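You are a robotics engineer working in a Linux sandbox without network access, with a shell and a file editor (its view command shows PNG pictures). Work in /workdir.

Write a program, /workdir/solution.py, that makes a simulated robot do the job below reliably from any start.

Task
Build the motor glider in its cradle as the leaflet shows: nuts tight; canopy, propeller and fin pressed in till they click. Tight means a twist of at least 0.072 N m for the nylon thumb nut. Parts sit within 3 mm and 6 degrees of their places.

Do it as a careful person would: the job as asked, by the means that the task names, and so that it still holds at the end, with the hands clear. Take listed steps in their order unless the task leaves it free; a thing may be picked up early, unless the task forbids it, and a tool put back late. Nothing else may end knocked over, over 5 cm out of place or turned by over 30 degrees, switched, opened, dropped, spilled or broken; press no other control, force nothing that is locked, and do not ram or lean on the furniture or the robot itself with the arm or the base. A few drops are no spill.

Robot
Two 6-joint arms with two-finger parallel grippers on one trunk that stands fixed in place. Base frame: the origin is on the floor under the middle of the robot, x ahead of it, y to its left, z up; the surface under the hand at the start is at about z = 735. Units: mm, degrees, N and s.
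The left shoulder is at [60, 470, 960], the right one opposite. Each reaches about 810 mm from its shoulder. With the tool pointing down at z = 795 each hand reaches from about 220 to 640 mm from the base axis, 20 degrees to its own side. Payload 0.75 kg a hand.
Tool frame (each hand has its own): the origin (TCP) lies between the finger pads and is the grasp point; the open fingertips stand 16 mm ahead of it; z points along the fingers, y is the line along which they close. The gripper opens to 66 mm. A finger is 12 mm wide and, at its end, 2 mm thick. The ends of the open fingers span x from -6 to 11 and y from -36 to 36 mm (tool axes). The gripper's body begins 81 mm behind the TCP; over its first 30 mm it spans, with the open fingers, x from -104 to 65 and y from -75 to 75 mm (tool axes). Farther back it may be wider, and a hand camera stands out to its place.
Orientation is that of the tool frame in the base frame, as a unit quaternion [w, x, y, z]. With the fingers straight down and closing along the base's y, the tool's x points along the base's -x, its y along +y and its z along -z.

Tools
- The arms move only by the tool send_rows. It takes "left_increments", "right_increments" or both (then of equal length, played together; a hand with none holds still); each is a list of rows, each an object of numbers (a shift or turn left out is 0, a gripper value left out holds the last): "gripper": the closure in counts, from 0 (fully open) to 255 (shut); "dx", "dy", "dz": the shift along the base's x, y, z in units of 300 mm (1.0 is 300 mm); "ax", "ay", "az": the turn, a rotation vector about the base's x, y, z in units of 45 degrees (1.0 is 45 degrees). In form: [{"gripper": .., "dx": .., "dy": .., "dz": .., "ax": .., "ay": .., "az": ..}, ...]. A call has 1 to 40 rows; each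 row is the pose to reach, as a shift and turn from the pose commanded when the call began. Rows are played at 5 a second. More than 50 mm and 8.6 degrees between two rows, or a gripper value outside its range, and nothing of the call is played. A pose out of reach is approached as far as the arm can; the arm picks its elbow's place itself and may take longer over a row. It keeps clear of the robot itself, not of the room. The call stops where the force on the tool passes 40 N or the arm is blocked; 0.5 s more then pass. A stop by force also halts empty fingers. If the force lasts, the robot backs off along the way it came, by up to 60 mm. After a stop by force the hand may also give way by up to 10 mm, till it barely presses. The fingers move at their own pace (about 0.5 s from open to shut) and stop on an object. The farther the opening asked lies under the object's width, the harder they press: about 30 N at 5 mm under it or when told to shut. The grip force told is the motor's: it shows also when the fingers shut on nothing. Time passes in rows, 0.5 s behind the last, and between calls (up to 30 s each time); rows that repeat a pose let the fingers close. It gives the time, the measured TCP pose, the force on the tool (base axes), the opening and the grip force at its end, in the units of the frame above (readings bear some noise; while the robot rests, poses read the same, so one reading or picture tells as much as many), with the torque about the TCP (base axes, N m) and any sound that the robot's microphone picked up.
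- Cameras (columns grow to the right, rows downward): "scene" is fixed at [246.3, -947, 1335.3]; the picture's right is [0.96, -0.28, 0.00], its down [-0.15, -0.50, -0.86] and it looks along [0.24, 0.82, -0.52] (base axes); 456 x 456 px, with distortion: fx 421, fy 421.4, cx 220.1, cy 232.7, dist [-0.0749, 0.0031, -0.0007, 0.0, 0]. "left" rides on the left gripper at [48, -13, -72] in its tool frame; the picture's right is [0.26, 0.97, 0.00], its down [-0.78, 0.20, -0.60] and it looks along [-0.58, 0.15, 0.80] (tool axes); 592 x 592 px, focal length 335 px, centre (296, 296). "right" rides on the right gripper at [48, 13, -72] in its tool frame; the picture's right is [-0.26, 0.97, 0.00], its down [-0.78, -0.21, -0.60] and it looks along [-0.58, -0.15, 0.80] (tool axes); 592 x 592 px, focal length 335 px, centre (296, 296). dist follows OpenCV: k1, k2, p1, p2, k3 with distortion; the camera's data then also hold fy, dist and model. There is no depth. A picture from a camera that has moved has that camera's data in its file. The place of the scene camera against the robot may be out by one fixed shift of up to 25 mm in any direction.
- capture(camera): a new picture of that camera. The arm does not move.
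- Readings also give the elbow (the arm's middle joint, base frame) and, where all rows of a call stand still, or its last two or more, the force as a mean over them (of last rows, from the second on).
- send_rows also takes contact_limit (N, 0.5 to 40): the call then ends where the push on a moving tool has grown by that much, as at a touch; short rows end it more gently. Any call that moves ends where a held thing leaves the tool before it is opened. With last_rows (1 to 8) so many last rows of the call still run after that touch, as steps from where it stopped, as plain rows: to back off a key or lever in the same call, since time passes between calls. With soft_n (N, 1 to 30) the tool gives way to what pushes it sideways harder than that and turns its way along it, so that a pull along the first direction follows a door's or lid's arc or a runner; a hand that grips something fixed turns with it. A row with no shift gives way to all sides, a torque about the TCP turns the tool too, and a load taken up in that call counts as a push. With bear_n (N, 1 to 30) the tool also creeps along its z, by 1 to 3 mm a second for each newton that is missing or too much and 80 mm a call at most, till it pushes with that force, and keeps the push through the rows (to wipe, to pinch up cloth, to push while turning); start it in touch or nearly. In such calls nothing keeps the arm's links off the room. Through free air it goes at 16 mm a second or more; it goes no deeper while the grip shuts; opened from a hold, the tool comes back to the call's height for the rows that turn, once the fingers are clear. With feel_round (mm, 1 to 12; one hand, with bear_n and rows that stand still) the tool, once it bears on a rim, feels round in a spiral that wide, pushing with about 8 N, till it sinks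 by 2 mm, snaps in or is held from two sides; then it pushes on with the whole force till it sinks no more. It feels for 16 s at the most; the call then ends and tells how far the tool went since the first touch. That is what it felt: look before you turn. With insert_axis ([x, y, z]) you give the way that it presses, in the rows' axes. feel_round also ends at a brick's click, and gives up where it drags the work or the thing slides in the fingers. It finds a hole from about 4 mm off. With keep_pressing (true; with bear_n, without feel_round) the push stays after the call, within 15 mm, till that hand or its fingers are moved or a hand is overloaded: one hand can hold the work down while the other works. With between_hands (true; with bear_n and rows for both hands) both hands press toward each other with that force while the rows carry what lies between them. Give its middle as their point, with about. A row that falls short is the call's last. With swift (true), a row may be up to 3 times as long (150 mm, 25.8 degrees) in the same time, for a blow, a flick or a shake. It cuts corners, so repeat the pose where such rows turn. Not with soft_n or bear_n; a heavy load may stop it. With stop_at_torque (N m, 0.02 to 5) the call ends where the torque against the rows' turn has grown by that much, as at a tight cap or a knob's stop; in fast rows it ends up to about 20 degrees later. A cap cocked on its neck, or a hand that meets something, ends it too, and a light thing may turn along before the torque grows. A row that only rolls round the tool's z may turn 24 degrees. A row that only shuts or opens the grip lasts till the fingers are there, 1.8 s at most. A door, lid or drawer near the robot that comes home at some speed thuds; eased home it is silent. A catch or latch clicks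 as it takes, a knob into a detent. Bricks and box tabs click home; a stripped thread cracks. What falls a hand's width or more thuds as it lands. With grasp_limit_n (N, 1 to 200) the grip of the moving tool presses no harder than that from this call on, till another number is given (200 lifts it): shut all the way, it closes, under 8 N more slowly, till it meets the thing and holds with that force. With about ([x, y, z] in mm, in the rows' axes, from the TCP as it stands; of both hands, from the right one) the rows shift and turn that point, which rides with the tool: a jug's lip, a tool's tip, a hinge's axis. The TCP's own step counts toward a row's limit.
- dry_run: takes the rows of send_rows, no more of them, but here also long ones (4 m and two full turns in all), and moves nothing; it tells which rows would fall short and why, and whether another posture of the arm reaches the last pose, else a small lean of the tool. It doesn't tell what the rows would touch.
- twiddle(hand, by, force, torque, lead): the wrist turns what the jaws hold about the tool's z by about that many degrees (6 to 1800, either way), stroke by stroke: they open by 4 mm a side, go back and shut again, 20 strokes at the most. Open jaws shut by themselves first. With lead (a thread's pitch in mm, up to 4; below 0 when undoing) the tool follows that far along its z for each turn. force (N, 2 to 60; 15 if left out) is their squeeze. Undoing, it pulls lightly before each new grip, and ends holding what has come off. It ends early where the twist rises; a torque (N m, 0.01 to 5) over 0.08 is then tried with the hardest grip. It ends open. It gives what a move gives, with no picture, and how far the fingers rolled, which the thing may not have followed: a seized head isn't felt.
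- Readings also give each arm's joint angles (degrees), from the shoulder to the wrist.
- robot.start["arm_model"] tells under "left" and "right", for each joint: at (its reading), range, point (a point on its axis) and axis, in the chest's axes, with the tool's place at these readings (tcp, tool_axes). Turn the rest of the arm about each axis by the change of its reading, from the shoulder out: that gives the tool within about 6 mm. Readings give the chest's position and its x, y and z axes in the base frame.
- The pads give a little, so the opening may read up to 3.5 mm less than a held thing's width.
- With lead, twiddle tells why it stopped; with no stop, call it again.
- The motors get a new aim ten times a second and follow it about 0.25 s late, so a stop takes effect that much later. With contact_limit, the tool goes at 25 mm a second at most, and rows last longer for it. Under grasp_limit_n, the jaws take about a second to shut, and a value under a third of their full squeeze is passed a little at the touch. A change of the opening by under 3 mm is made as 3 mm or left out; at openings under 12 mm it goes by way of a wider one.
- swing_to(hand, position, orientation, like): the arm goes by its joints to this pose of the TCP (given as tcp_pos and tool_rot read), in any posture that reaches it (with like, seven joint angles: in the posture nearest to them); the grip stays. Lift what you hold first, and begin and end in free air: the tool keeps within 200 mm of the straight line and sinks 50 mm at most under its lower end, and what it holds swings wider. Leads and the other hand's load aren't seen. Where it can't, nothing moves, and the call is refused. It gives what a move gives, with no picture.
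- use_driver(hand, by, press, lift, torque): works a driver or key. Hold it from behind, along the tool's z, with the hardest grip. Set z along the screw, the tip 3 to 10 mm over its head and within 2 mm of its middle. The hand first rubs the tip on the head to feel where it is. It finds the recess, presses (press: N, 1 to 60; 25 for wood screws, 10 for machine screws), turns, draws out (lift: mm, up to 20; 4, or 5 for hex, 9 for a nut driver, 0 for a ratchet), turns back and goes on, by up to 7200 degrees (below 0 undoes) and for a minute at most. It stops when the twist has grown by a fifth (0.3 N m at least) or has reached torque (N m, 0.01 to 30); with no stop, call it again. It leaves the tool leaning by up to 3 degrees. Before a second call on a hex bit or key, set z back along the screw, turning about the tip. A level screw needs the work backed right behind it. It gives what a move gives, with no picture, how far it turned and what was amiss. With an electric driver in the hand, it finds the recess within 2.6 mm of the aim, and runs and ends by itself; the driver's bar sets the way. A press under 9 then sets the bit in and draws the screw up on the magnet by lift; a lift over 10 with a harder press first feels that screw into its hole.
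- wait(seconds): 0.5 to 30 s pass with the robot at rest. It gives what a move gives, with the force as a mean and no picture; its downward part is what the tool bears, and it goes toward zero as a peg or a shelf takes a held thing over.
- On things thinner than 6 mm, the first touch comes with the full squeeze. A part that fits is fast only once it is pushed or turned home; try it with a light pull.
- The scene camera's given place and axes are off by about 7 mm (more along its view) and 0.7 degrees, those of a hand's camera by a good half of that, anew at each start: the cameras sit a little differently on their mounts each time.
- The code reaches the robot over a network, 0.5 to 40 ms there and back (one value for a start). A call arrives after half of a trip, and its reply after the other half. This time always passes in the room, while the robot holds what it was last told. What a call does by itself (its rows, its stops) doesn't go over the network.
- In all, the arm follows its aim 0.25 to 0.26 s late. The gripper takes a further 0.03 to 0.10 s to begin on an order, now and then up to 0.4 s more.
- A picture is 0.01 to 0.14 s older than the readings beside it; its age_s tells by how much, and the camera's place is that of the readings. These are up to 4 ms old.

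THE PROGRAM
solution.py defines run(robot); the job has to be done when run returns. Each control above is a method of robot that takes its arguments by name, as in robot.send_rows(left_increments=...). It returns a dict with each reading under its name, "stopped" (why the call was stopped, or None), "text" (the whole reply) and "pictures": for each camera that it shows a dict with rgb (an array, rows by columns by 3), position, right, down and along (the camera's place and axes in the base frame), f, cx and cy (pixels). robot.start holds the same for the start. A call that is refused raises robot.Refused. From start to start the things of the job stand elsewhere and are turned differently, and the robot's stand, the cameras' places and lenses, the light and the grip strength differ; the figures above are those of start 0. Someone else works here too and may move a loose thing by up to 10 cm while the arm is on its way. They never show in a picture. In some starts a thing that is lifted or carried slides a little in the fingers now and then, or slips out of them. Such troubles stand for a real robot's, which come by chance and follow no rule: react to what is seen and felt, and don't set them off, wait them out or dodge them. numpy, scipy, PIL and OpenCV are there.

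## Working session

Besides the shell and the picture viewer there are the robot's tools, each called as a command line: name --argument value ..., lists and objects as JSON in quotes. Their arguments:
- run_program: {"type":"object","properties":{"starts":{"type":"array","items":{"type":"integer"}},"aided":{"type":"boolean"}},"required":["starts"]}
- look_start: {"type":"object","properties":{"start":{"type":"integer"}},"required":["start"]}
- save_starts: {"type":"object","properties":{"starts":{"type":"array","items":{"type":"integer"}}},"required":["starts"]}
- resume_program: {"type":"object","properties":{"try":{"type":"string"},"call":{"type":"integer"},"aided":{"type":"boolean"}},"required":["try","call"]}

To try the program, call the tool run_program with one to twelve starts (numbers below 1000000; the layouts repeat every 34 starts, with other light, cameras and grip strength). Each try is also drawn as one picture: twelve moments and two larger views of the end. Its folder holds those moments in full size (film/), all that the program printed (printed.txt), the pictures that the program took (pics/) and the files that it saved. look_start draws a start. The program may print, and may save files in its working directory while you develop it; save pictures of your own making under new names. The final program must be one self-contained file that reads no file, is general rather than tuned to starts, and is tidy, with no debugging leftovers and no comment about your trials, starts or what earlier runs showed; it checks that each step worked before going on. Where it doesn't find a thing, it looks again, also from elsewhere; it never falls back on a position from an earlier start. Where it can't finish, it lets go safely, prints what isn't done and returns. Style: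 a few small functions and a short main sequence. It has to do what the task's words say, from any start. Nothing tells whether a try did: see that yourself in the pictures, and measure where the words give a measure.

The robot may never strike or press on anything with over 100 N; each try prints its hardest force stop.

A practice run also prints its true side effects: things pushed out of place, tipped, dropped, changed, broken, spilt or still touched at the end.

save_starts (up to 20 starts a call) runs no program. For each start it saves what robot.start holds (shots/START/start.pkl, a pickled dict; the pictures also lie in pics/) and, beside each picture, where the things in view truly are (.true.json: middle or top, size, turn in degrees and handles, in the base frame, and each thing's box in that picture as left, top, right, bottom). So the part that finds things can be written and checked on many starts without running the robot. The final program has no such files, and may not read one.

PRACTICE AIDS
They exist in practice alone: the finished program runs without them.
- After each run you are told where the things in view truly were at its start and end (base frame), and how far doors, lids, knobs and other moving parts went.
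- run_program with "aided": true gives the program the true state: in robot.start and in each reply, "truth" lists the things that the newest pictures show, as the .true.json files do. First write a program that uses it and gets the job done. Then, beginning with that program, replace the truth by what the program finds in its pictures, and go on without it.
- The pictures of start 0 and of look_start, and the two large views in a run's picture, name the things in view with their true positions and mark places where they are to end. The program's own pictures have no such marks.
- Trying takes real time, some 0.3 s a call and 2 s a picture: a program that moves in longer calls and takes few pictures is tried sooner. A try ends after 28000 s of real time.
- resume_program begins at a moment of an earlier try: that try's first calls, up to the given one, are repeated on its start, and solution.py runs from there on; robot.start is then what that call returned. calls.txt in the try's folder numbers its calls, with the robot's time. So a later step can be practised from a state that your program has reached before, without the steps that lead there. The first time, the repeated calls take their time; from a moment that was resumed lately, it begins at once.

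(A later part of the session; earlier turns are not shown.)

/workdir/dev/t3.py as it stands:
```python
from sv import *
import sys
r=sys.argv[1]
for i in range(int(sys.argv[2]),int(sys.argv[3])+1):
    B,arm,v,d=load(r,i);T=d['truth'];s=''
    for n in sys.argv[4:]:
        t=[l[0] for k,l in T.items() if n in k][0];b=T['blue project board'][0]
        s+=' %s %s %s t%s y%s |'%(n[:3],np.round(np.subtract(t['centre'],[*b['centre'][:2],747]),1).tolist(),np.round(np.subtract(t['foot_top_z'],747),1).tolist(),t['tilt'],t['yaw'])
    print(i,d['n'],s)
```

run_program --starts '[188,189,190,191,192,193,194,195,196,197,198,204]' --aided true

```text
start 188: the program ran to its end; ended at 1513 s after 647 calls; force stops 0; side effects: none; picture: runs/048_start188/film.png
truly, at the start (base frame, mm): slim battery middle [403.0, 231.0, 757.0], turned -133.0 degrees; glider receiver middle [646.0, 320.0, 757.0], turned 161.0 degrees; tail servo middle [480.0, -250.0, 760.0], turned 34.0 degrees; tail servo middle [374.0, -555.0, 742.0], turned -16.0 degrees; glider wing middle [390.0, -70.0, 769.0], turned 0.0 degrees; glider tailplane middle [525.0, -354.0, 759.0], turned -90.0 degrees; glider canopy middle [556.0, 218.0, 759.0], turned 42.0 degrees; nylon thumb nut middle [631.0, 391.0, 742.0], turned -176.0 degrees; nylon thumb nut middle [598.0, 113.0, 753.0], turned 122.0 degrees; glider fin middle [605.0, -458.0, 789.0], turned -90.0 degrees; glider propeller middle [507.0, 311.0, 768.0], turned -180.0 degrees; glider fuselage middle [520.0, -74.0, 815.0], turned -90.0 degrees; blue project board middle [505.0, -70.0, 771.0], turned -90.0 degrees; carbon arm middle [249.0, 634.0, 952.0], turned 3.0 degrees
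truly, at the end (base frame, mm): tail servo middle [524.0, -138.0, 814.0], turned -90.0 degrees; tail servo middle [524.0, -106.0, 814.0], turned -90.0 degrees; glider wing middle [523.0, -39.0, 837.0], turned -89.0 degrees; glider tailplane middle [525.0, -243.0, 813.0], turned -90.0 degrees; glider canopy middle [523.0, 56.0, 823.0], turned -90.0 degrees; nylon thumb nut middle [524.0, -61.0, 842.0], turned -71.0 degrees; nylon thumb nut middle [523.0, -17.0, 842.0], turned -56.0 degrees; glider fin middle [525.0, -246.0, 842.0], turned -90.0 degrees; glider propeller middle [522.0, 144.0, 803.0], turned -180.0 degrees; carbon arm middle [249.0, 634.0, 952.0], turned 3.0 degrees; racing drone middle [458.0, 731.0, 963.0], turned -2.0 degrees
install: the nut does not get tight
The glider is built.
cpu 71 real 2649 sim 1513

start 189: the program ran to its end; ended at 2003 s after 881 calls; force stops 0; side effects: gl nut0 is still touched; picture: runs/048_start189/film.png
truly, at the start (base frame, mm): slim battery middle [444.0, 276.0, 757.0], turned -84.0 degrees; glider receiver middle [618.0, 287.0, 757.0], turned -82.0 degrees; tail servo middle [455.0, -369.0, 760.0], turned -135.0 degrees; tail servo middle [450.0, -277.0, 760.0], turned 89.0 degrees; glider wing middle [440.0, -20.0, 769.0], turned 0.0 degrees; glider tailplane middle [575.0, -304.0, 759.0], turned -90.0 degrees; glider canopy middle [739.0, 421.0, 753.0], turned -45.0 degrees; nylon thumb nut middle [740.0, -420.0, 753.0], turned 44.0 degrees; glider fin middle [655.0, -408.0, 789.0], turned -90.0 degrees; glider propeller middle [557.0, 361.0, 768.0], turned -180.0 degrees; carbon arm middle [299.0, 684.0, 952.0], turned 3.0 degrees; racing drone middle [508.0, 781.0, 963.0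], turned -2.0 degrees; glider fuselage middle [570.0, -24.0, 815.0], turned -90.0 degrees; blue project board middle [555.0, -20.0, 771.0], turned -90.0 degrees; drone prop middle [696.0, 709.0, 953.0], turned -7.0 degrees
truly, at the end (base frame, mm): tail servo middle [439.0, -91.0, 814.0], turned -89.0 degrees; tail servo middle [438.0, -58.0, 814.0], turned -88.0 degrees; glider wing middle [437.0, 11.0, 837.0], turned -87.0 degrees; glider tailplane middle [442.0, -194.0, 814.0], turned -88.0 degrees; glider canopy middle [434.0, 104.0, 824.0], turned -89.0 degrees; nylon thumb nut middle [437.0, 31.0, 843.0], turned 75.0 degrees; nylon thumb nut middle [622.0, -414.0, 753.0], turned 46.0 degrees; glider fin middle [443.0, -198.0, 842.0], turned -89.0 degrees; glider propeller middle [432.0, 192.0, 803.0], turned -178.0 degrees; glider fuselage middle [438.0, -23.0, 815.0], turned -88.0 degrees; blue project board middle [423.0, -20.0, 771.0], turned -88.0 degrees
search: not found: canopy
install: not found: canopy
install: not found: canopy
install: not found: canopy
install: not found: canopy
install: not found: canopy
STOPPED ['nut', 'nut']
cpu 357 real 3018 sim 2004

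start 190: the program ran to its end; ended at 1541 s after 665 calls; force stops 0; side effects: none; picture: runs/048_start190/film.png
truly, at the start (base frame, mm): slim battery middle [444.0, 194.0, 757.0], turned -66.0 degrees; glider receiver middle [674.0, 330.0, 742.0], turned 93.0 degrees; tail servo middle [423.0, -212.0, 760.0], turned -149.0 degrees; tail servo middle [453.0, -532.0, 748.0], turned 101.0 degrees; glider wing middle [340.0, -70.0, 769.0], turned 0.0 degrees; glider tailplane middle [475.0, -354.0, 759.0], turned -90.0 degrees; glider canopy middle [542.0, 21.0, 759.0], turned 105.0 degrees; nylon thumb nut middle [532.0, 232.0, 753.0], turned -156.0 degrees; glider fin middle [555.0, -458.0, 789.0], turned -90.0 degrees; glider propeller middle [457.0, 311.0, 768.0], turned -180.0 degrees; glider fuselage middle [470.0, -74.0, 815.0], turned -90.0 degrees; blue project board middle [455.0, -70.0, 771.0], turned -90.0 degrees
truly, at the end (base frame, mm): tail servo middle [472.0, -104.0, 814.0], turned -89.0 degrees; tail servo middle [472.0, -136.0, 814.0], turned -90.0 degrees; glider wing middle [470.0, -37.0, 837.0], turned -89.0 degrees; glider tailplane middle [473.0, -241.0, 813.0], turned -89.0 degrees; glider canopy middle [469.0, 57.0, 823.0], turned -90.0 degrees; nylon thumb nut middle [471.0, -60.0, 842.0], turned -52.0 degrees; nylon thumb nut middle [470.0, -16.0, 842.0], turned 68.0 degrees; glider fin middle [473.0, -245.0, 842.0], turned -89.0 degrees; glider propeller middle [468.0, 145.0, 803.0], turned -179.0 degrees; carbon arm middle [199.0, 634.0, 952.0], turned 3.0 degrees; racing drone middle [408.0, 731.0, 963.0], turned -2.0 degrees
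install: the receiver does not go in
The glider is built.
cpu 80 real 2642 sim 1541

start 191: the program ran to its end; ended at 1475 s after 588 calls; force stops 0; side effects: none; picture: runs/048_start191/film.png
truly, at the start (base frame, mm): slim battery middle [522.0, 193.0, 757.0], turned 9.0 degrees; glider receiver middle [665.0, 413.0, 757.0], turned 125.0 degrees; tail servo middle [388.0, -280.0, 760.0], turned -73.0 degrees; tail servo middle [519.0, -445.0, 760.0], turned -16.0 degrees; glider wing middle [440.0, -20.0, 769.0], turned 0.0 degrees; glider tailplane middle [575.0, -304.0, 759.0], turned -90.0 degrees; glider canopy middle [618.0, 268.0, 759.0], turned -39.0 degrees; nylon thumb nut middle [613.0, 182.0, 753.0], turned 79.0 degrees; nylon thumb nut middle [651.0, 103.0, 753.0], turned 169.0 degrees; glider fin middle [655.0, -408.0, 789.0], turned -90.0 degrees; glider propeller middle [557.0, 361.0, 768.0], turned -180.0 degrees; glider fuselage middle [570.0, -24.0, 815.0], turned -90.0 degrees; blue project board middle [555.0, -20.0, 771.0], turned -90.0 degrees
truly, at the end (base frame, mm): tail servo middle [576.0, -51.0, 814.0], turned -87.0 degrees; tail servo middle [578.0, -83.0, 814.0], turned -87.0 degrees; glider wing middle [574.0, 17.0, 837.0], turned -87.0 degrees; glider tailplane middle [583.0, -187.0, 813.0], turned -87.0 degrees; glider canopy middle [569.0, 111.0, 823.0], turned -87.0 degrees; nylon thumb nut middle [574.0, -6.0, 842.0], turned -77.0 degrees; nylon thumb nut middle [572.0, 38.0, 842.0], turned -119.0 degrees; glider fin middle [583.0, -191.0, 842.0], turned -88.0 degrees; glider propeller middle [565.0, 199.0, 803.0], turned -177.0 degrees
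install: the nut is not on its stud
The glider is built.
cpu 86 real 2637 sim 1475

start 192: the program ran to its end; ended at 970 s after 429 calls; force stops 1, the hardest at 43 N; side effects: gl body tipped; picture: runs/048_start192/film.png
truly, at the start (base frame, mm): slim battery middle [548.0, 395.0, 757.0], turned -156.0 degrees; glider receiver middle [777.0, 498.0, 742.0], turned -86.0 degrees; tail servo middle [417.0, -211.0, 760.0], turned -173.0 degrees; tail servo middle [522.0, -347.0, 760.0], turned -63.0 degrees; glider wing middle [440.0, 80.0, 769.0], turned 0.0 degrees; glider tailplane middle [575.0, -204.0, 759.0], turned -90.0 degrees; glider canopy middle [627.0, 326.0, 759.0], turned 89.0 degrees; nylon thumb nut middle [723.0, 265.0, 753.0], turned -150.0 degrees; nylon thumb nut middle [667.0, 203.0, 753.0], turned 86.0 degrees; glider fin middle [655.0, -308.0, 789.0], turned -90.0 degrees; glider propeller middle [557.0, 461.0, 768.0], turned -180.0 degrees; glider fuselage middle [570.0, 76.0, 815.0], turned -90.0 degrees; blue project board middle [555.0, 80.0, 771.0], turned -90.0 degrees
truly, at the end (base frame, mm): slim battery middle [596.0, 446.0, 757.0], turned -22.0 degrees; glider receiver middle [812.0, 499.0, 742.0], turned -85.0 degrees; tail servo middle [411.0, -326.0, 760.0], turned -77.0 degrees; glider wing middle [442.0, 109.0, 769.0], turned -15.0 degrees; glider tailplane middle [498.0, -201.0, 759.0], turned -105.0 degrees; glider canopy middle [687.0, 298.0, 759.0], turned 74.0 degrees; nylon thumb nut middle [764.0, 215.0, 753.0], turned -165.0 degrees; nylon thumb nut middle [694.0, 170.0, 753.0], turned 71.0 degrees; glider fin middle [545.0, -319.0, 789.0], turned -105.0 degrees; glider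 propeller middle [648.0, 446.0, 768.0], turned 164.0 degrees; glider fuselage middle [751.0, 499.0, 765.0], turned -15.0 degrees
install: stopped in row 12 (left hand): the force on the tool passed its limit at 43 N (the readings are from after the stop); the commanded pose is now the measured one
install: the receiver was missed
install: the receiver was missed
install: the receiver is not where it was
install: the receiver cannot be reached
install: the receiver was missed
install: the receiver was missed
install: the receiver is not seen in its seat
install: the battery is not where it was
install: the hand does not get there
install: the receiver was missed
return_board: the receiver is not seen in its seat
return_board: the board is not found
Not done: receiver, servo, servo, canopy, propeller, tailplane, fin, wing, nut, nut
cpu 140 real 1429 sim 970

start 193: the program ran to its end; ended at 2003 s after 1030 calls; force stops 0; side effects: none; picture: runs/048_start193/film.png
truly, at the start (base frame, mm): slim battery middle [466.0, 218.0, 757.0], turned -42.0 degrees; glider receiver middle [564.0, 186.0, 757.0], turned 136.0 degrees; tail servo middle [262.0, -227.0, 760.0], turned -71.0 degrees; tail servo middle [355.0, -347.0, 760.0], turned 51.0 degrees; glider wing middle [340.0, -70.0, 769.0], turned 0.0 degrees; glider tailplane middle [475.0, -354.0, 759.0], turned -90.0 degrees; glider canopy middle [543.0, 33.0, 759.0], turned 106.0 degrees; nylon thumb nut middle [525.0, 142.0, 753.0], turned 167.0 degrees; nylon thumb nut middle [537.0, -204.0, 753.0], turned -2.0 degrees; glider fin middle [555.0, -458.0, 789.0], turned -90.0 degrees; glider propeller middle [457.0, 311.0, 768.0], turned -180.0 degrees; glider fuselage middle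 [470.0, -74.0, 815.0], turned -90.0 degrees; blue project board middle [455.0, -70.0, 771.0], turned -90.0 degrees
truly, at the end (base frame, mm): tail servo middle [428.0, -134.0, 814.0], turned -90.0 degrees; tail servo middle [428.0, -102.0, 814.0], turned -90.0 degrees; glider wing middle [587.0, -20.0, 757.0], turned -156.0 degrees; glider tailplane middle [428.0, -239.0, 813.0], turned -90.0 degrees; glider canopy middle [426.0, 60.0, 825.0], turned -89.0 degrees; nylon thumb nut middle [485.0, 144.0, 753.0], turned 167.0 degrees; nylon thumb nut middle [387.0, -458.0, 753.0], turned 106.0 degrees; glider fin middle [428.0, -242.0, 842.0], turned -90.0 degrees; glider propeller middle [426.0, 148.0, 803.0], turned -180.0 degrees; glider fuselage middle [427.0, -67.0, 815.0], turned -90.0 degrees; blue project board middle [411.0, -69.0, 771.0], turned -90.0 degrees; drone prop middle [710.0, 664.0, 953.0], turned 1.0 degrees; carbon arm middle [841.0, 635.0, 952.0], turned 4.0 degrees; racing drone middle [408.0, 731.0, 963.0], turned -2.0 degrees
install: the receiver does not sit right
install: the receiver does not go in
install: the receiver does not sit right
install: the receiver was missed
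install: stopped in row 3 (right hand): the held thing left the tool; the commanded pose is now the measured one
install: the wing is not seen in its seat
install: not found: wing
install: not found: wing
install: not found: wing
install: not found: wing
install: not found: wing
install: not found: wing
install: not found: wing
STOPPED ['wing', 'nut', 'nut']
cpu 177 real 3125 sim 2003

start 194: the program ran to its end; ended at 1181 s after 475 calls; force stops 0; side effects: none; picture: runs/048_start194/film.png
truly, at the start (base frame, mm): slim battery middle [457.0, 273.0, 757.0], turned 17.0 degrees; glider receiver middle [656.0, 116.0, 757.0], turned -53.0 degrees; tail servo middle [517.0, -362.0, 760.0], turned 42.0 degrees; tail servo middle [452.0, -376.0, 760.0], turned 153.0 degrees; glider wing middle [440.0, -20.0, 769.0], turned 0.0 degrees; glider tailplane middle [575.0, -304.0, 759.0], turned -90.0 degrees; glider canopy middle [714.0, 409.0, 759.0], turned -128.0 degrees; nylon thumb nut middle [617.0, -222.0, 753.0], turned -134.0 degrees; glider fin middle [655.0, -408.0, 789.0], turned -90.0 degrees; glider propeller middle [557.0, 361.0, 768.0], turned -180.0 degrees
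truly, at the end (base frame, mm): tail servo middle [577.0, -84.0, 814.0], turned -88.0 degrees; tail servo middle [576.0, -52.0, 814.0], turned -88.0 degrees; glider wing middle [573.0, 15.0, 837.0], turned -86.0 degrees; glider tailplane middle [581.0, -189.0, 813.0], turned -88.0 degrees; glider canopy middle [569.0, 109.0, 823.0], turned -88.0 degrees; nylon thumb nut middle [574.0, -8.0, 842.0], turned -178.0 degrees; nylon thumb nut middle [572.0, 36.0, 842.0], turned -58.0 degrees; glider fin middle [581.0, -193.0, 842.0], turned -90.0 degrees; glider propeller middle [566.0, 197.0, 803.0], turned -178.0 degrees; carbon arm middle [299.0, 684.0, 952.0], turned 3.0 degrees; racing drone middle [508.0, 781.0, 963.0], turned -2.0 degrees; drone prop middle [163.0, 718.0, 953.0], turned 8.0 degrees
install: stopped in row 5 (left hand): the held thing left the tool; the commanded pose is now the measured one
The glider is built.
cpu 68 real 2130 sim 1181

start 195: the program ran to its end; ended at 1395 s after 553 calls; force stops 0; side effects: none; picture: runs/048_start195/film.png
truly, at the start (base frame, mm): slim battery middle [544.0, 502.0, 743.0], turned -172.0 degrees; glider receiver middle [615.0, 274.0, 757.0], turned -17.0 degrees; tail servo middle [531.0, -351.0, 760.0], turned 90.0 degrees; tail servo middle [515.0, -139.0, 760.0], turned 35.0 degrees; glider wing middle [440.0, 30.0, 769.0], turned 0.0 degrees; glider tailplane middle [575.0, -254.0, 759.0], turned -90.0 degrees; glider canopy middle [721.0, 460.0, 759.0], turned 71.0 degrees; nylon thumb nut middle [590.0, 313.0, 753.0], turned 108.0 degrees; nylon thumb nut middle [615.0, -189.0, 753.0], turned -13.0 degrees; glider fin middle [655.0, -358.0, 789.0], turned -90.0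 degrees; glider propeller middle [557.0, 411.0, 768.0], turned -180.0 degrees; glider fuselage middle [570.0, 26.0, 815.0], turned -90.0 degrees; blue project board middle [555.0, 30.0, 771.0], turned -90.0 degrees
truly, at the end (base frame, mm): tail servo middle [571.0, -16.0, 814.0], turned -93.0 degrees; tail servo middle [569.0, -48.0, 814.0], turned -94.0 degrees; glider wing middle [574.0, 51.0, 837.0], turned -94.0 degrees; glider tailplane middle [563.0, -153.0, 813.0], turned -94.0 degrees; glider canopy middle [580.0, 145.0, 823.0], turned -93.0 degrees; nylon thumb nut middle [576.0, 72.0, 842.0], turned 170.0 degrees; nylon thumb nut middle [573.0, 28.0, 842.0], turned 129.0 degrees; glider fin middle [563.0, -156.0, 842.0], turned -93.0 degrees; glider propeller middle [584.0, 233.0, 803.0], turned 177.0 degrees; racing drone middle [508.0, 831.0, 963.0], turned -2.0 degrees
install: stopped in row 13 (right hand): the held thing left the tool; the commanded pose is now the measured one
install: the nut does not get tight
The glider is built.
cpu 88 real 2385 sim 1395

start 196: the program ran to its end; ended at 1388 s after 556 calls; force stops 0; side effects: none; picture: runs/048_start196/film.png
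truly, at the start (base frame, mm): slim battery middle [449.0, 333.0, 757.0], turned 20.0 degrees; tail servo middle [437.0, -288.0, 760.0], turned -10.0 degrees; tail servo middle [450.0, -398.0, 760.0], turned 104.0 degrees; glider wing middle [440.0, -20.0, 769.0], turned 0.0 degrees; glider tailplane middle [575.0, -304.0, 759.0], turned -90.0 degrees; glider canopy middle [597.0, 253.0, 759.0], turned -179.0 degrees; nylon thumb nut middle [706.0, 343.0, 753.0], turned -105.0 degrees; glider fin middle [655.0, -408.0, 789.0], turned -90.0 degrees; glider propeller middle [557.0, 361.0, 768.0], turned -180.0 degrees; carbon arm middle [299.0, 684.0, 952.0], turned 3.0 degrees; glider fuselage middle [570.0, -24.0, 815.0], turned -90.0 degrees; blue project board middle [555.0, -20.0, 771.0], turned -90.0 degrees; racing drone middle [508.0, 781.0, 963.0], turned -2.0 degrees; drone prop middle [696.0, 709.0, 953.0], turned -7.0 degrees
truly, at the end (base frame, mm): tail servo middle [574.0, -30.0, 814.0], turned -87.0 degrees; tail servo middle [576.0, -61.0, 814.0], turned -87.0 degrees; glider wing middle [572.0, 38.0, 837.0], turned -87.0 degrees; glider tailplane middle [580.0, -166.0, 813.0], turned -88.0 degrees; glider canopy middle [569.0, 132.0, 823.0], turned -88.0 degrees; nylon thumb nut middle [571.0, 59.0, 842.0], turned 9.0 degrees; nylon thumb nut middle [573.0, 15.0, 842.0], turned -44.0 degrees; glider fin middle [580.0, -169.0, 842.0], turned -88.0 degrees; glider propeller middle [565.0, 220.0, 803.0], turned -178.0 degrees; carbon arm middle [299.0, 684.0, 952.0], turned 3.0 degrees; racing drone middle [508.0, 781.0, 963.0], turned -2.0 degrees; drone prop middle [696.0, 709.0, 953.0], turned -7.0 degrees
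keep_in_reach: the hand does not get there
install: the nut does not get tight
The glider is built.
cpu 165 real 2512 sim 1388

start 197: the program ran to its end; ended at 2003 s after 984 calls; force stops 0; side effects: none; picture: runs/048_start197/film.png
truly, at the start (base frame, mm): slim battery middle [559.0, 392.0, 757.0], turned -54.0 degrees; glider receiver middle [703.0, 524.0, 757.0], turned -59.0 degrees; tail servo middle [433.0, -345.0, 760.0], turned -169.0 degrees; glider wing middle [440.0, 80.0, 769.0], turned 0.0 degrees; glider tailplane middle [575.0, -204.0, 759.0], turned -90.0 degrees; glider canopy middle [616.0, 333.0, 759.0], turned 2.0 degrees; glider fin middle [655.0, -308.0, 789.0], turned -90.0 degrees; glider propeller middle [557.0, 461.0, 768.0], turned -180.0 degrees
truly, at the end (base frame, mm): tail servo middle [431.0, 39.0, 814.0], turned -93.0 degrees; tail servo middle [424.0, 7.0, 817.0], turned -93.0 degrees; glider wing middle [305.0, 84.0, 769.0], turned -3.0 degrees; glider tailplane middle [393.0, -100.0, 799.0], turned -83.0 degrees; glider canopy middle [438.0, 201.0, 823.0], turned -92.0 degrees; nylon thumb nut middle [376.0, 381.0, 753.0], turned -142.0 degrees; nylon thumb nut middle [360.0, -309.0, 753.0], turned 54.0 degrees; glider fin middle [496.0, -312.0, 789.0], turned -93.0 degrees; glider propeller middle [442.0, 289.0, 803.0], turned 177.0 degrees; glider fuselage middle [432.0, 74.0, 815.0], turned -93.0 degrees; blue project board middle [418.0, 79.0, 771.0], turned -93.0 degrees; carbon arm middle [299.0, 784.0, 952.0], turned 3.0 degrees
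install: the servo is not seen in its seat
install: the servo is not where it was
install: the servo is not where it was
install: stopped in row 10 (right hand): the held thing left the tool; the commanded pose is now the measured one
install: the tailplane is not seen in its seat
install: not found: tailplane
install: not found: tailplane
install: not found: tailplane
install: not found: tailplane
install: not found: tailplane
install: not found: tailplane
install: not found: tailplane
STOPPED ['tailplane', 'fin', 'wing', 'nut', 'nut']
cpu 223 real 2762 sim 2003

start 198: the program ran to its end; ended at 1631 s after 727 calls; force stops 16, the hardest at 40 N; side effects: gl wing is still touched; gl nut1 is still touched; picture: runs/048_start198/film.png
truly, at the start (base frame, mm): slim battery middle [437.0, 316.0, 757.0], turned -131.0 degrees; glider receiver middle [623.0, 295.0, 757.0], turned -96.0 degrees; tail servo middle [510.0, -198.0, 760.0], turned 75.0 degrees; tail servo middle [421.0, -413.0, 760.0], turned 25.0 degrees; glider wing middle [440.0, -20.0, 769.0], turned 0.0 degrees; glider tailplane middle [575.0, -304.0, 759.0], turned -90.0 degrees; glider canopy middle [601.0, 220.0, 759.0], turned 44.0 degrees; glider fin middle [655.0, -408.0, 789.0], turned -90.0 degrees; glider propeller middle [557.0, 361.0, 768.0], turned -180.0 degrees; glider fuselage middle [570.0, -24.0, 815.0], turned -90.0 degrees; blue project board middle [555.0, -20.0, 771.0], turned -90.0 degrees
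truly, at the end (base frame, mm): tail servo middle [348.0, -466.0, 769.0], turned -131.0 degrees; tail servo middle [369.0, -442.0, 771.0], turned -132.0 degrees; glider wing middle [411.0, -391.0, 789.0], turned -131.0 degrees; glider tailplane middle [280.0, -544.0, 759.0], turned -131.0 degrees; glider canopy middle [474.0, -320.0, 790.0], turned -132.0 degrees; nylon thumb nut middle [425.0, -376.0, 803.0], turned -134.0 degrees; nylon thumb nut middle [397.0, -409.0, 801.0], turned 157.0 degrees; glider fin middle [275.0, -548.0, 790.0], turned -132.0 degrees; glider propeller middle [533.0, -253.0, 776.0], turned 139.0 degrees; glider fuselage middle [392.0, -415.0, 773.0], turned -131.0 degrees; blue project board middle [415.0, -20.0, 771.0], turned -88.0 degrees
truly, parts that move: spares mailer front wall turns from 90 (shut) to 0 (open) degrees: 0 at the start, 0 to 0 on the way, 0 at the end; spares mailer right front ear turns from 90 (shut) to 0 (open) degrees: -0 at the start, -0 to -0 on the way, -0 at the end; spares mailer left front ear turns from 90 (shut) to 0 (open) degrees: -0 at the start, -0 to -0 on the way, -0 at the end
echeck: stopped in row 9 (right hand): the force on the tool passed its limit at 40 N (the readings are from after the stop); the commanded pose is now the measured one
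install: stopped in row 9 (right hand): the force on the tool passed its limit at 40 N (the readings are from after the stop); the commanded pose is now the measured one
install: stopped in row 9 (right hand): the force on the tool passed its limit at 40 N (the readings are from after the stop); the commanded pose is now the measured one
install: stopped in row 9 (right hand): the force on the tool passed its limit at 40 N (the readings are from after the stop); the commanded pose is now the measured one
recheck: stopped in row 9 (right hand): the force on the tool passed its limit at 40 N (the readings are from after the stop); the commanded pose is now the measured one
install: stopped in row 9 (right hand): the force on the tool passed its limit at 40 N (the readings are from after the stop); the commanded pose is now the measured one
return_board: stopped in row 8 (right hand): the force on the tool passed its limit at 40 N (the readings are from after the stop); the commanded pose is now the measured one
return_board: stopped in row 8 (right hand): the force on the tool passed its limit at 40 N (the readings are from after the stop); the commanded pose is now the measured one
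return_board: stopped in row 8 (right hand): the force on the tool passed its limit at 40 N (the readings are from after the stop); the commanded pose is now the measured one
Not done: putting the board back
secure: stopped in row 9 (right hand): the force on the tool passed its limit at 40 N (the readings are from after the stop); the commanded pose is now the measured one
secure: stopped in row 9 (right hand): the force on the tool passed its limit at 40 N (the readings are from after the stop); the commanded pose is now the measured one
park_both: stopped in row 9 (right hand): the force on the tool passed its limit at 40 N (the readings are from after the stop); the commanded pose is now the measured one
park_both: stopped in row 9 (right hand): the force on the tool passed its limit at 40 N (the readings are from after the stop); the commanded pose is now the measured one
park_both: stopped in row 9 (right hand): the force on the tool passed its limit at 40 N (the readings are from after the stop); the commanded pose is now the measured one
Not done: nut, a click that has popped out
cpu 90 real 3090 sim 1631

start 204: the program ran to its end; ended at 1171 s after 472 calls; force stops 0; side effects: none; picture: runs/048_start204/film.png
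truly, at the start (base frame, mm): slim battery middle [461.0, 189.0, 757.0], turned 68.0 degrees; glider receiver middle [589.0, 348.0, 757.0], turned 80.0 degrees; tail servo middle [394.0, -507.0, 760.0], turned 123.0 degrees; tail servo middle [346.0, -396.0, 760.0], turned 98.0 degrees; glider wing middle [340.0, -70.0, 769.0], turned 0.0 degrees; glider tailplane middle [475.0, -354.0, 759.0], turned -90.0 degrees; glider canopy middle [532.0, -7.0, 759.0], turned -123.0 degrees; nylon thumb nut middle [519.0, -125.0, 753.0], turned 34.0 degrees; nylon thumb nut middle [557.0, -115.0, 753.0], turned -164.0 degrees; glider fin middle [555.0, -458.0, 789.0], turned -90.0 degrees; glider propeller middle [457.0, 311.0, 768.0], turned -180.0 degrees; glider fuselage middle [470.0, -74.0, 815.0], turned -90.0 degrees; blue project board middle [455.0, -70.0, 771.0], turned -90.0 degrees
truly, at the end (base frame, mm): tail servo middle [471.0, -135.0, 814.0], turned -91.0 degrees; tail servo middle [471.0, -103.0, 814.0], turned -91.0 degrees; glider wing middle [472.0, -35.0, 837.0], turned -90.0 degrees; glider tailplane middle [470.0, -240.0, 813.0], turned -91.0 degrees; glider canopy middle [473.0, 59.0, 823.0], turned -89.0 degrees; nylon thumb nut middle [472.0, -58.0, 842.0], turned 19.0 degrees; nylon thumb nut middle [472.0, -14.0, 842.0], turned -88.0 degrees; glider fin middle [470.0, -243.0, 842.0], turned -91.0 degrees; glider propeller middle [473.0, 147.0, 803.0], turned 180.0 degrees; carbon arm middle [199.0, 634.0, 952.0], turned 3.0 degrees; racing drone middle [408.0, 731.0, 963.0], turned -2.0 degrees
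install: the nut needs another grip
install: the nut needs another grip
The glider is built.
cpu 69 real 2115 sim 1171
```

```bash
cd /workdir; rm -rf src_bak9; cp -r src src_bak9; grep -v " look \| try " runs/048_start192/log.txt | awk '/CHECKPOINT found/{p=1} p' | head -64 | cut -c1-150 | tail -42
```

```text
101 218s v43 offset 3.79 [0.13 0.08 0. ] [ 0.93 -0.19 0.02]
102 220s v43 push 2 -0.86 [-1.03 -0.77 0. ] [-0.5 1.2 2.1]
106 223s v44 glider [(201, 209)] [-0.73 -0.53 0.06 -0.02 0.07 0.11]
106 223s v44 seated battery (43, 43) (43, 43) [-0.47 -0.52 -0.15 -0.18 -0.42 0.15]
106 223s v44 CHECKPOINT done0 106
106 223s v44 PLAN receiver left 159 False 45.00 45.00 [-85. 310. 7.]
108 230s v45 measure receiver [(54, 54)] [-0.6 0.14 -0.1 0.05 0.07 0.33]
109 232s v45 rehearsed [ 0.92 2.11 3. 0.14 -0.26 0.09]
110 236s v45 rehearsed [-0.43 0.82 -0.16 0.11 0.15 0.09]
111 236s v46 measure receiver [(61, 68)] [ 0.56 0.17 -0.07 0.06 0.02 0.02]
112 239s v46 arrived [-0.9 -1.4 -0.67 -0.05 0.12 0.05] [-3.8 -0.2 0.8]
113 242s v46 arrived [-0.01 0.82 -0.79 0.04 0.23 0.08] [-4.2 0. 1.3]
115 244s v46 gripped 20.70 33.00 22 [0.48 0.48 1.88] [-1. -1.3 -0.7]
116 244s v47 load receiver [(30, 49), (17, 52)] [-0.33 -0.02 0.57 -0.57 0.18 0.55]
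116 244s v47 lift [0. 0. 0.] 25
119 252s v48 load receiver [(30, 47), (44, 47)] [-0.65 0.63 7.29 1.61 23.49 -0.08]
120 256s v48 rehearsed [ 0.44 3.05 2.45 0.5 -0.13 0.68]
121 260s v48 rehearsed [ 0.11 -1.03 0.15 -0.33 -0.01 -0.2 ]
122 263s v48 !! stopped in row 12 (left hand): the force on the tool passed its limit at 43 N (the readings are from after the stop); the commanded po
122 263s v48 TROUBLE install stopped in row 12 (left hand): the force on the tool passed its limit at 43 N (the readings are from after the stop); the
126 279s v49 load receiver [(39, 45), (30, 49)] [ 0.01 0.01 -0.02 0. -0.38 -0.02]
127 282s v49 rehearsed [-3.32 0.56 0.22 -0.08 0.88 -0.37]
128 286s v49 rehearsed [ 1.06 1.04 -1.1 -0.11 -0.09 0.26]
135 303s v50 measure receiver [(0, 0), (0, 0)] [0. 0. 0. 0. 0. 0.]
135 303s v50 hint receiver 1.25 [366.62 433.12 -2. ] [0. 0. 1.] False
137 306s v51 measure receiver [(0, 0), (0, 0)] [0. 0. 0. 0. 0. 0.]
139 309s v52 measure receiver [(0, 0), (0, 0)] [0. 0. 0. 0. 0. 0.]
139 309s v52 hint receiver 1.23 [369.81 433.57 -5.01] [-1. -0. -0.] False
141 313s v53 measure receiver [(16, 17), (10, 18)] [-2.45 3.99 -0.17 -0.23 -0.2 0.11]
141 313s v53 PLAN receiver left 22 True 0.29 0.07 [14.34 95.46 54.08]
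144 321s v54 measure receiver [(14, 23), (22, 25)] [ 2.88 -6.53 0.08 -0.03 -0.01 -0.16]
145 324s v54 rehearsed [ 4.87 0.19 6.89 -0.36 -0.73 0.54]
146 328s v54 rehearsed [-0.7 -0.74 1.1 0.03 -0.15 -0.09]
147 328s v55 measure receiver [(27, 30), (27, 30)] [ 0.29 -1.18 -0.17 -0.12 1.08 0.47]
148 331s v55 arrived [ 0.29 0.61 -1.15 0.03 0.09 -0. ] [0.6 0.3 0.6]
150 333s v55 gripped 0.00 26.50 14 [ 0.14 -0.4 -2.35] [-0.8 0.5 0. ]
150 333s v55 TROUBLE install the receiver was missed
154 341s v56 glider [(113, 118)] [-0.48 -0.41 -0.04 -0.01 -0.04 0.1 ]
154 341s v56 seated receiver (1, 22) (19, 21) [-2.99 1.89 -2.16 -0.87 -1.28 -0.19]
156 343s v57 glider [(94, 94)] [-0.43 -0.1 -0.06 -0.01 0.08 0.09]
156 343s v57 seated battery (35, 35) (38, 39) [-0.42 -0.49 -0.22 0.17 -0.08 -0.01]
159 357s v58 rehearsed [-4.09 -0.18 -0.02 0.3 0.29 -0.38]
```

```bash
cd /workdir; grep -v " look \| try " runs/048_start198/log.txt | awk '/CHECKPOINT done9/{p=1} p' | cut -c1-170 | head -75 | tail -52
```

```text
410 925s v112 glider [(198, 346)] [ 0.12 -0.35 0.25 0.01 0.24 0.41]
410 925s v112 seated nut (45, 58) (57, 58) [-0.19 -0.3 3.86 0.44 -1.07 1.03]
410 925s v112 CHECKPOINT on10 410
412 931s v113 glider [(141, 227), (138, 222), (218, 274)] [-1.81 -0.62 -1.31 -0.13 -2.85 0.47]
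412 931s v113 seated nut (11, 58) (59, 60) [ 1.62 -0.06 5.43 0.43 2.44 0.57]
413 934s v113 rehearsed [ 0.95 5.26 10.33 0.86 -0.5 0.51]
414 938s v113 rehearsed [ 0.3 -1.04 0.18 0.02 -0.25 0.18]
415 941s v113 arrived [ 0.51 0.31 -0.25 -0.11 0.07 0.07] [-0.8 0.2 0.6]
416 954s v113 strokes 14.40 7.80 [10.45 4.89 88.49] [0.5 2.8 2.1]
417 957s v113 !! stopped in row 8 (right hand): the held thing left the tool; the commanded pose is now the measured one {}
417 957s v113 strokes 12.80 30.30 [ 8.76 3.09 89.39] [-2. -3.1 -0.6]
421 961s v114 glider [(126, 220), (180, 226)] [-0.72 2.76 -1.28 0. -2.23 0.4 ]
421 961s v114 seated nut (10, 60) (59, 60) [ 1.34 -0.23 5.14 0.79 1.79 0.98]
422 965s v114 rehearsed [-1.26 4.08 5.72 0.76 -0.31 -0.05]
423 968s v114 rehearsed [-0.21 -0.19 -1.62 -0.06 -0.17 -0.19]
424 971s v114 arrived [ 0.59 -0.08 2.27 0.08 -0.23 0.29] [0.1 0.7 1. ]
425 974s v114 arrived [-0.41 0.32 0.38 -0.06 -0.17 0.14] [-1.2 0.7 1.6]
426 987s v114 strokes 14.70 7.20 [11.62 9.64 90.36] [-0.4 0. 1. ]
427 999s v114 strokes 14.70 4.80 [11.97 7.59 90.5 ] [-2.1 -1.9 0.6]
428 1011s v114 strokes 14.70 6.80 [13.35 9.04 91.28] [1.5 3.5 5.6]
429 1022s v114 strokes 14.40 7.90 [13.46 8.71 92.38] [1.9 2.3 2.6]
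430 1036s v114 strokes 14.40 7.90 [11.19 11.04 91.66] [2.3 2.6 5.5]
431 1039s v114 !! stopped in row 6 (right hand): the held thing left the tool; the commanded pose is now the measured one {}
431 1039s v114 strokes 13.40 0.40 [13.23 5.86 90.8 ] [-1. 1.1 1.8]
435 1044s v115 glider [(108, 233), (161, 234)] [ 0.23 9.09 -0.04 -0.01 -0.04 0.1 ]
435 1044s v115 seated nut (59, 62) (60, 62) [ 0.24 2.12 0.55 0.98 0.09 -0.14]
436 1048s v115 rehearsed [ 0.05 2.98 12.35 0.78 -0.93 -0.38]
437 1050s v115 rehearsed [ 0.81 0.2 3.25 0.12 -0.34 0.16]
438 1054s v115 rehearsed [-0.89 -0.08 0.91 0.34 0.01 0.05]
439 1056s v115 arrived [-0.47 0.08 0.66 -0.12 -0.07 -0.04] [0.6 0.5 0.3]
440 1068s v115 strokes 14.40 7.00 [13.56 13.67 93.39] [0.4 0.2 3.8]
442 1073s v115 twist  19.74 0.04 14.10 16.90
443 1086s v115 strokes 14.40 7.90 [15.6 11.11 92.81] [-2.3 -4.1 -0.1]
445 1090s v115 !! stopped in row 4 (right hand): the torque grew by the amount asked; the commanded pose is now the measured one {}
445 1090s v115 twist stopped in row 4 (right hand): the torque grew by the amount asked; the commanded pose is now the measured one -4.40 -0.06 14.10 18.60
449 1096s v116 glider [(120, 217), (135, 214)] [-1.16 5.55 0.09 0. -0.41 -0.1 ]
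449 1096s v116 seated nut (60, 60) (60, 60) [ 0.31 -0.34 -0.05 0.16 -0.13 0.15]
450 1100s v116 rehearsed [ 1.13 2.81 17.16 1.45 -0.98 -0.04]
451 1102s v116 rehearsed [-0.56 0.99 -0.32 -0.11 -0.04 0.01]
452 1106s v116 arrived [ 0.47 -0.28 -0.24 0.04 -0.09 0.26] [-0.3 1. 1.1]
454 1111s v116 twist  19.36 0.06 14.40 19.50
457 1115s v117 glider [(105, 235), (148, 228)] [-0.37 1.74 0.14 -0.01 -0.71 0.03]
457 1115s v117 seated nut (61, 62) (60, 62) [ 0.35 -0.41 0.06 0.16 0.09 0.03]
459 1117s v118 glider [(168, 222), (137, 219)] [-0.95 1.52 -0.65 -0.01 -2.03 0.17]
459 1117s v118 seated nut (56, 60) (59, 60) [ 1.17 0.02 0.31 -0.07 0.22 -0.04]
460 1120s v118 rehearsed [-0.3 3.67 6.51 1.08 -0.42 0.18]
461 1124s v118 rehearsed [-0.04 -0.71 -0.72 -0.13 0.04 -0. ]
462 1127s v118 arrived [-0.2 -0.44 -1.43 -0.32 0.2 0.06] [-1.7 -1. 0.7]
464 1130s v118 !! stopped in row 3 (right hand): the torque grew by the amount asked; the commanded pose is now the measured one {}
464 1130s v118 twist stopped in row 3 (right hand): the torque grew by the amount asked; the commanded pose is now the measured one -17.43 -0.00 14.10 19.30
468 1135s v119 glider [(151, 228), (152, 228)] [ 0.02 0.83 -0.18 0. -0.46 0.18]
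468 1135s v119 seated nut (60, 62) (60, 61) [ 0.26 1.77 0.36 0.13 0.09 -0.03]
```

```bash
cd /workdir; grep -v " look \| try " runs/048_start198/log.txt | awk '$1>=468' | cut -c1-150 | head -70 | cut -d' ' -f1,3- | awk '!/glider|rehearsed/' | head -36; cd dev;  python t3.py 048_start192 46 50 receiver; python t3.py 048_start198 119 124 fusel wing
```

```text
468 v119 seated nut (60, 62) (60, 61) [ 0.26 1.77 0.36 0.13 0.09 -0.03]
471 v119 arrived [-0.36 -0.48 1.5 0.05 -0.15 0.21] [ 0.4 -0.2 0.6]
472 v119 arrived [ 0.28 -0.06 0.43 0.32 0.36 -0.04] [0.1 1. 0.3]
474 v119 twist  19.48 0.04 14.10 18.10
477 v120 seated nut (57, 60) (57, 60) [1.21 0.12 0.35 0.07 0.3 0.15]
477 v120 TROUBLE install the nut does not get tight
479 v120 CHECKPOINT on10 479
481 v121 seated nut (60, 62) (60, 62) [ 1.11 0.04 0.35 0.01 0.26 -0.03]
484 v121 arrived [-0.35 -0.09 -0.93 -0.02 0.22 -0.02] [-0.3 -0.7 1.5]
486 v121 !! stopped in row 3 (right hand): the torque grew by the amount asked; the commanded pose is now the measured one {}
486 v121 twist stopped in row 3 (right hand): the torque grew by the amount asked; the commanded pose is now the measured one -17.52 -0.04 14.70
490 v122 seated nut (56, 60) (60, 61) [ 1.14 0.17 0.37 -0.13 0.15 -0. ]
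493 v122 arrived [-0.03 0.05 0.39 -0.02 -0.09 0.18] [-0.3 0. 2.3]
495 v122 twist  19.73 0.04 14.40 17.80
498 v123 seated nut (57, 62) (61, 62) [ 0.21 1.65 0.28 -0.01 -0.11 0.01]
500 v124 seated nut (58, 60) (59, 60) [ 0.32 1.53 0.34 0.17 -0.05 0.03]
503 v124 arrived [-0.04 -0.49 1.38 0.08 0.19 0. ] [-0.3 1.2 1.8]
505 v124 !! stopped in row 4 (right hand): the held thing left the tool; the commanded pose is now the measured one {}
505 v124 twist stopped in row 4 (right hand): the held thing left the tool; the commanded pose is now the measured one -4.82 0.02 8.30 0.00
506 v124 strokes 13.40 0.10 [11.69 -0.39 96.67] [-2.3 -3.6 -0.8]
510 v125 seated nut (35, 36) (35, 36) [ 0.61 0.96 0.4 0.7 0.21 -0.83]
513 v125 arrived [ 0.43 -0.02 0.94 0.29 -0.14 0.2 ] [0.9 0.4 0.3]
514 v125 !! stopped in row 30 (right hand): the held thing left the tool; the commanded pose is now the measured one {}
514 v125 strokes 12.50 1.70 [13.78 17.6 92.04] [0.8 0.8 1.8]
518 v126 seated nut (61, 62) (61, 62) [-0.13 1.74 0.38 0.5 -0.03 0.19]
521 v126 arrived [ 0.24 -0.56 -0.94 0.16 0.01 -0.06] [-0.8 0.2 0.7]
523 v126 !! stopped in row 4 (right hand): the torque grew by the amount asked; the commanded pose is now the measured one {}
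523 v126 twist stopped in row 4 (right hand): the torque grew by the amount asked; the commanded pose is now the measured one -8.27 -0.09 14.10 
528 v127 seated nut (8, 52) (55, 55) [-0.39 3.25 0.75 -0.77 -1.32 1.28]
528 v127 TROUBLE install the nut is not on its stud
532 v128 seated nut (7, 38) (35, 38) [-0.07 2.68 0.35 -0.83 0.58 0.36]
532 v128 PLAN nut left 53 True 4.73 4.98 [15.07 69.98 89.11]
535 v129 measure nut [(48, 58), (48, 58)] [ 0.48 0.44 -0.23 -0.38 -0.15 -0.92]
538 v130 measure nut [(54, 60)] [ 0.11 -0.03 -0.06 -0.31 0.18 -1.65]
539 v130 arrived [-0.12 1.09 0.14 0.35 0. -0.2 ] [-0.5 0.4 0.8]
541 v130 gripped 14.70 33.30 15.50 [-0.45 0.31 -0.52] [-0.2 0.3 5.6]
46 111  rec [350.0, 419.0, -5.0] [-12.0, 2.0] t90 y-86.0 |
47 116  rec [351.0, 418.0, -4.0] [-11.0, 4.0] t89 y-86.0 |
48 119  rec [-68.0, 300.0, 75.0] [68.0, 83.0] t87 y177.0 |
49 126  rec [335.0, 436.0, 33.0] [21.0, 45.0] t68 y-74.0 |
50 135  rec [385.0, 420.0, -5.0] [-12.0, 2.0] t90 y-85.0 |
119 468  fus [16.0, 0.0, 68.0] [36.0, 100.0] t0 y-88.0 | win [15.0, 31.0, 90.0] [80.0, 100.0] t0 y-86.0 |
120 477  fus [16.0, -2.0, 68.0] [36.0, 100.0] t0 y-88.0 | win [14.0, 29.0, 90.0] [80.0, 100.0] t0 y-86.0 |
121 481  fus [16.0, -2.0, 68.0] [36.0, 100.0] t0 y-88.0 | win [14.0, 29.0, 90.0] [80.0, 100.0] t0 y-86.0 |
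122 490  fus [15.0, -3.0, 68.0] [36.0, 100.0] t0 y-88.0 | win [14.0, 29.0, 90.0] [80.0, 100.0] t0 y-86.0 |
123 498  fus [15.0, -4.0, 68.0] [36.0, 100.0] t0 y-88.0 | win [14.0, 28.0, 90.0] [80.0, 100.0] t0 y-86.0 |
124 500  fus [15.0, -4.0, 68.0] [36.0, 100.0] t0 y-88.0 | win [14.0, 28.0, 90.0] [80.0, 100.0] t0 y-86.0 |
```

```bash
cd /workdir/dev; python sv.py 048_start192 s370 46:260 47:260 48:260 49:260
```

```text
(no output)
```

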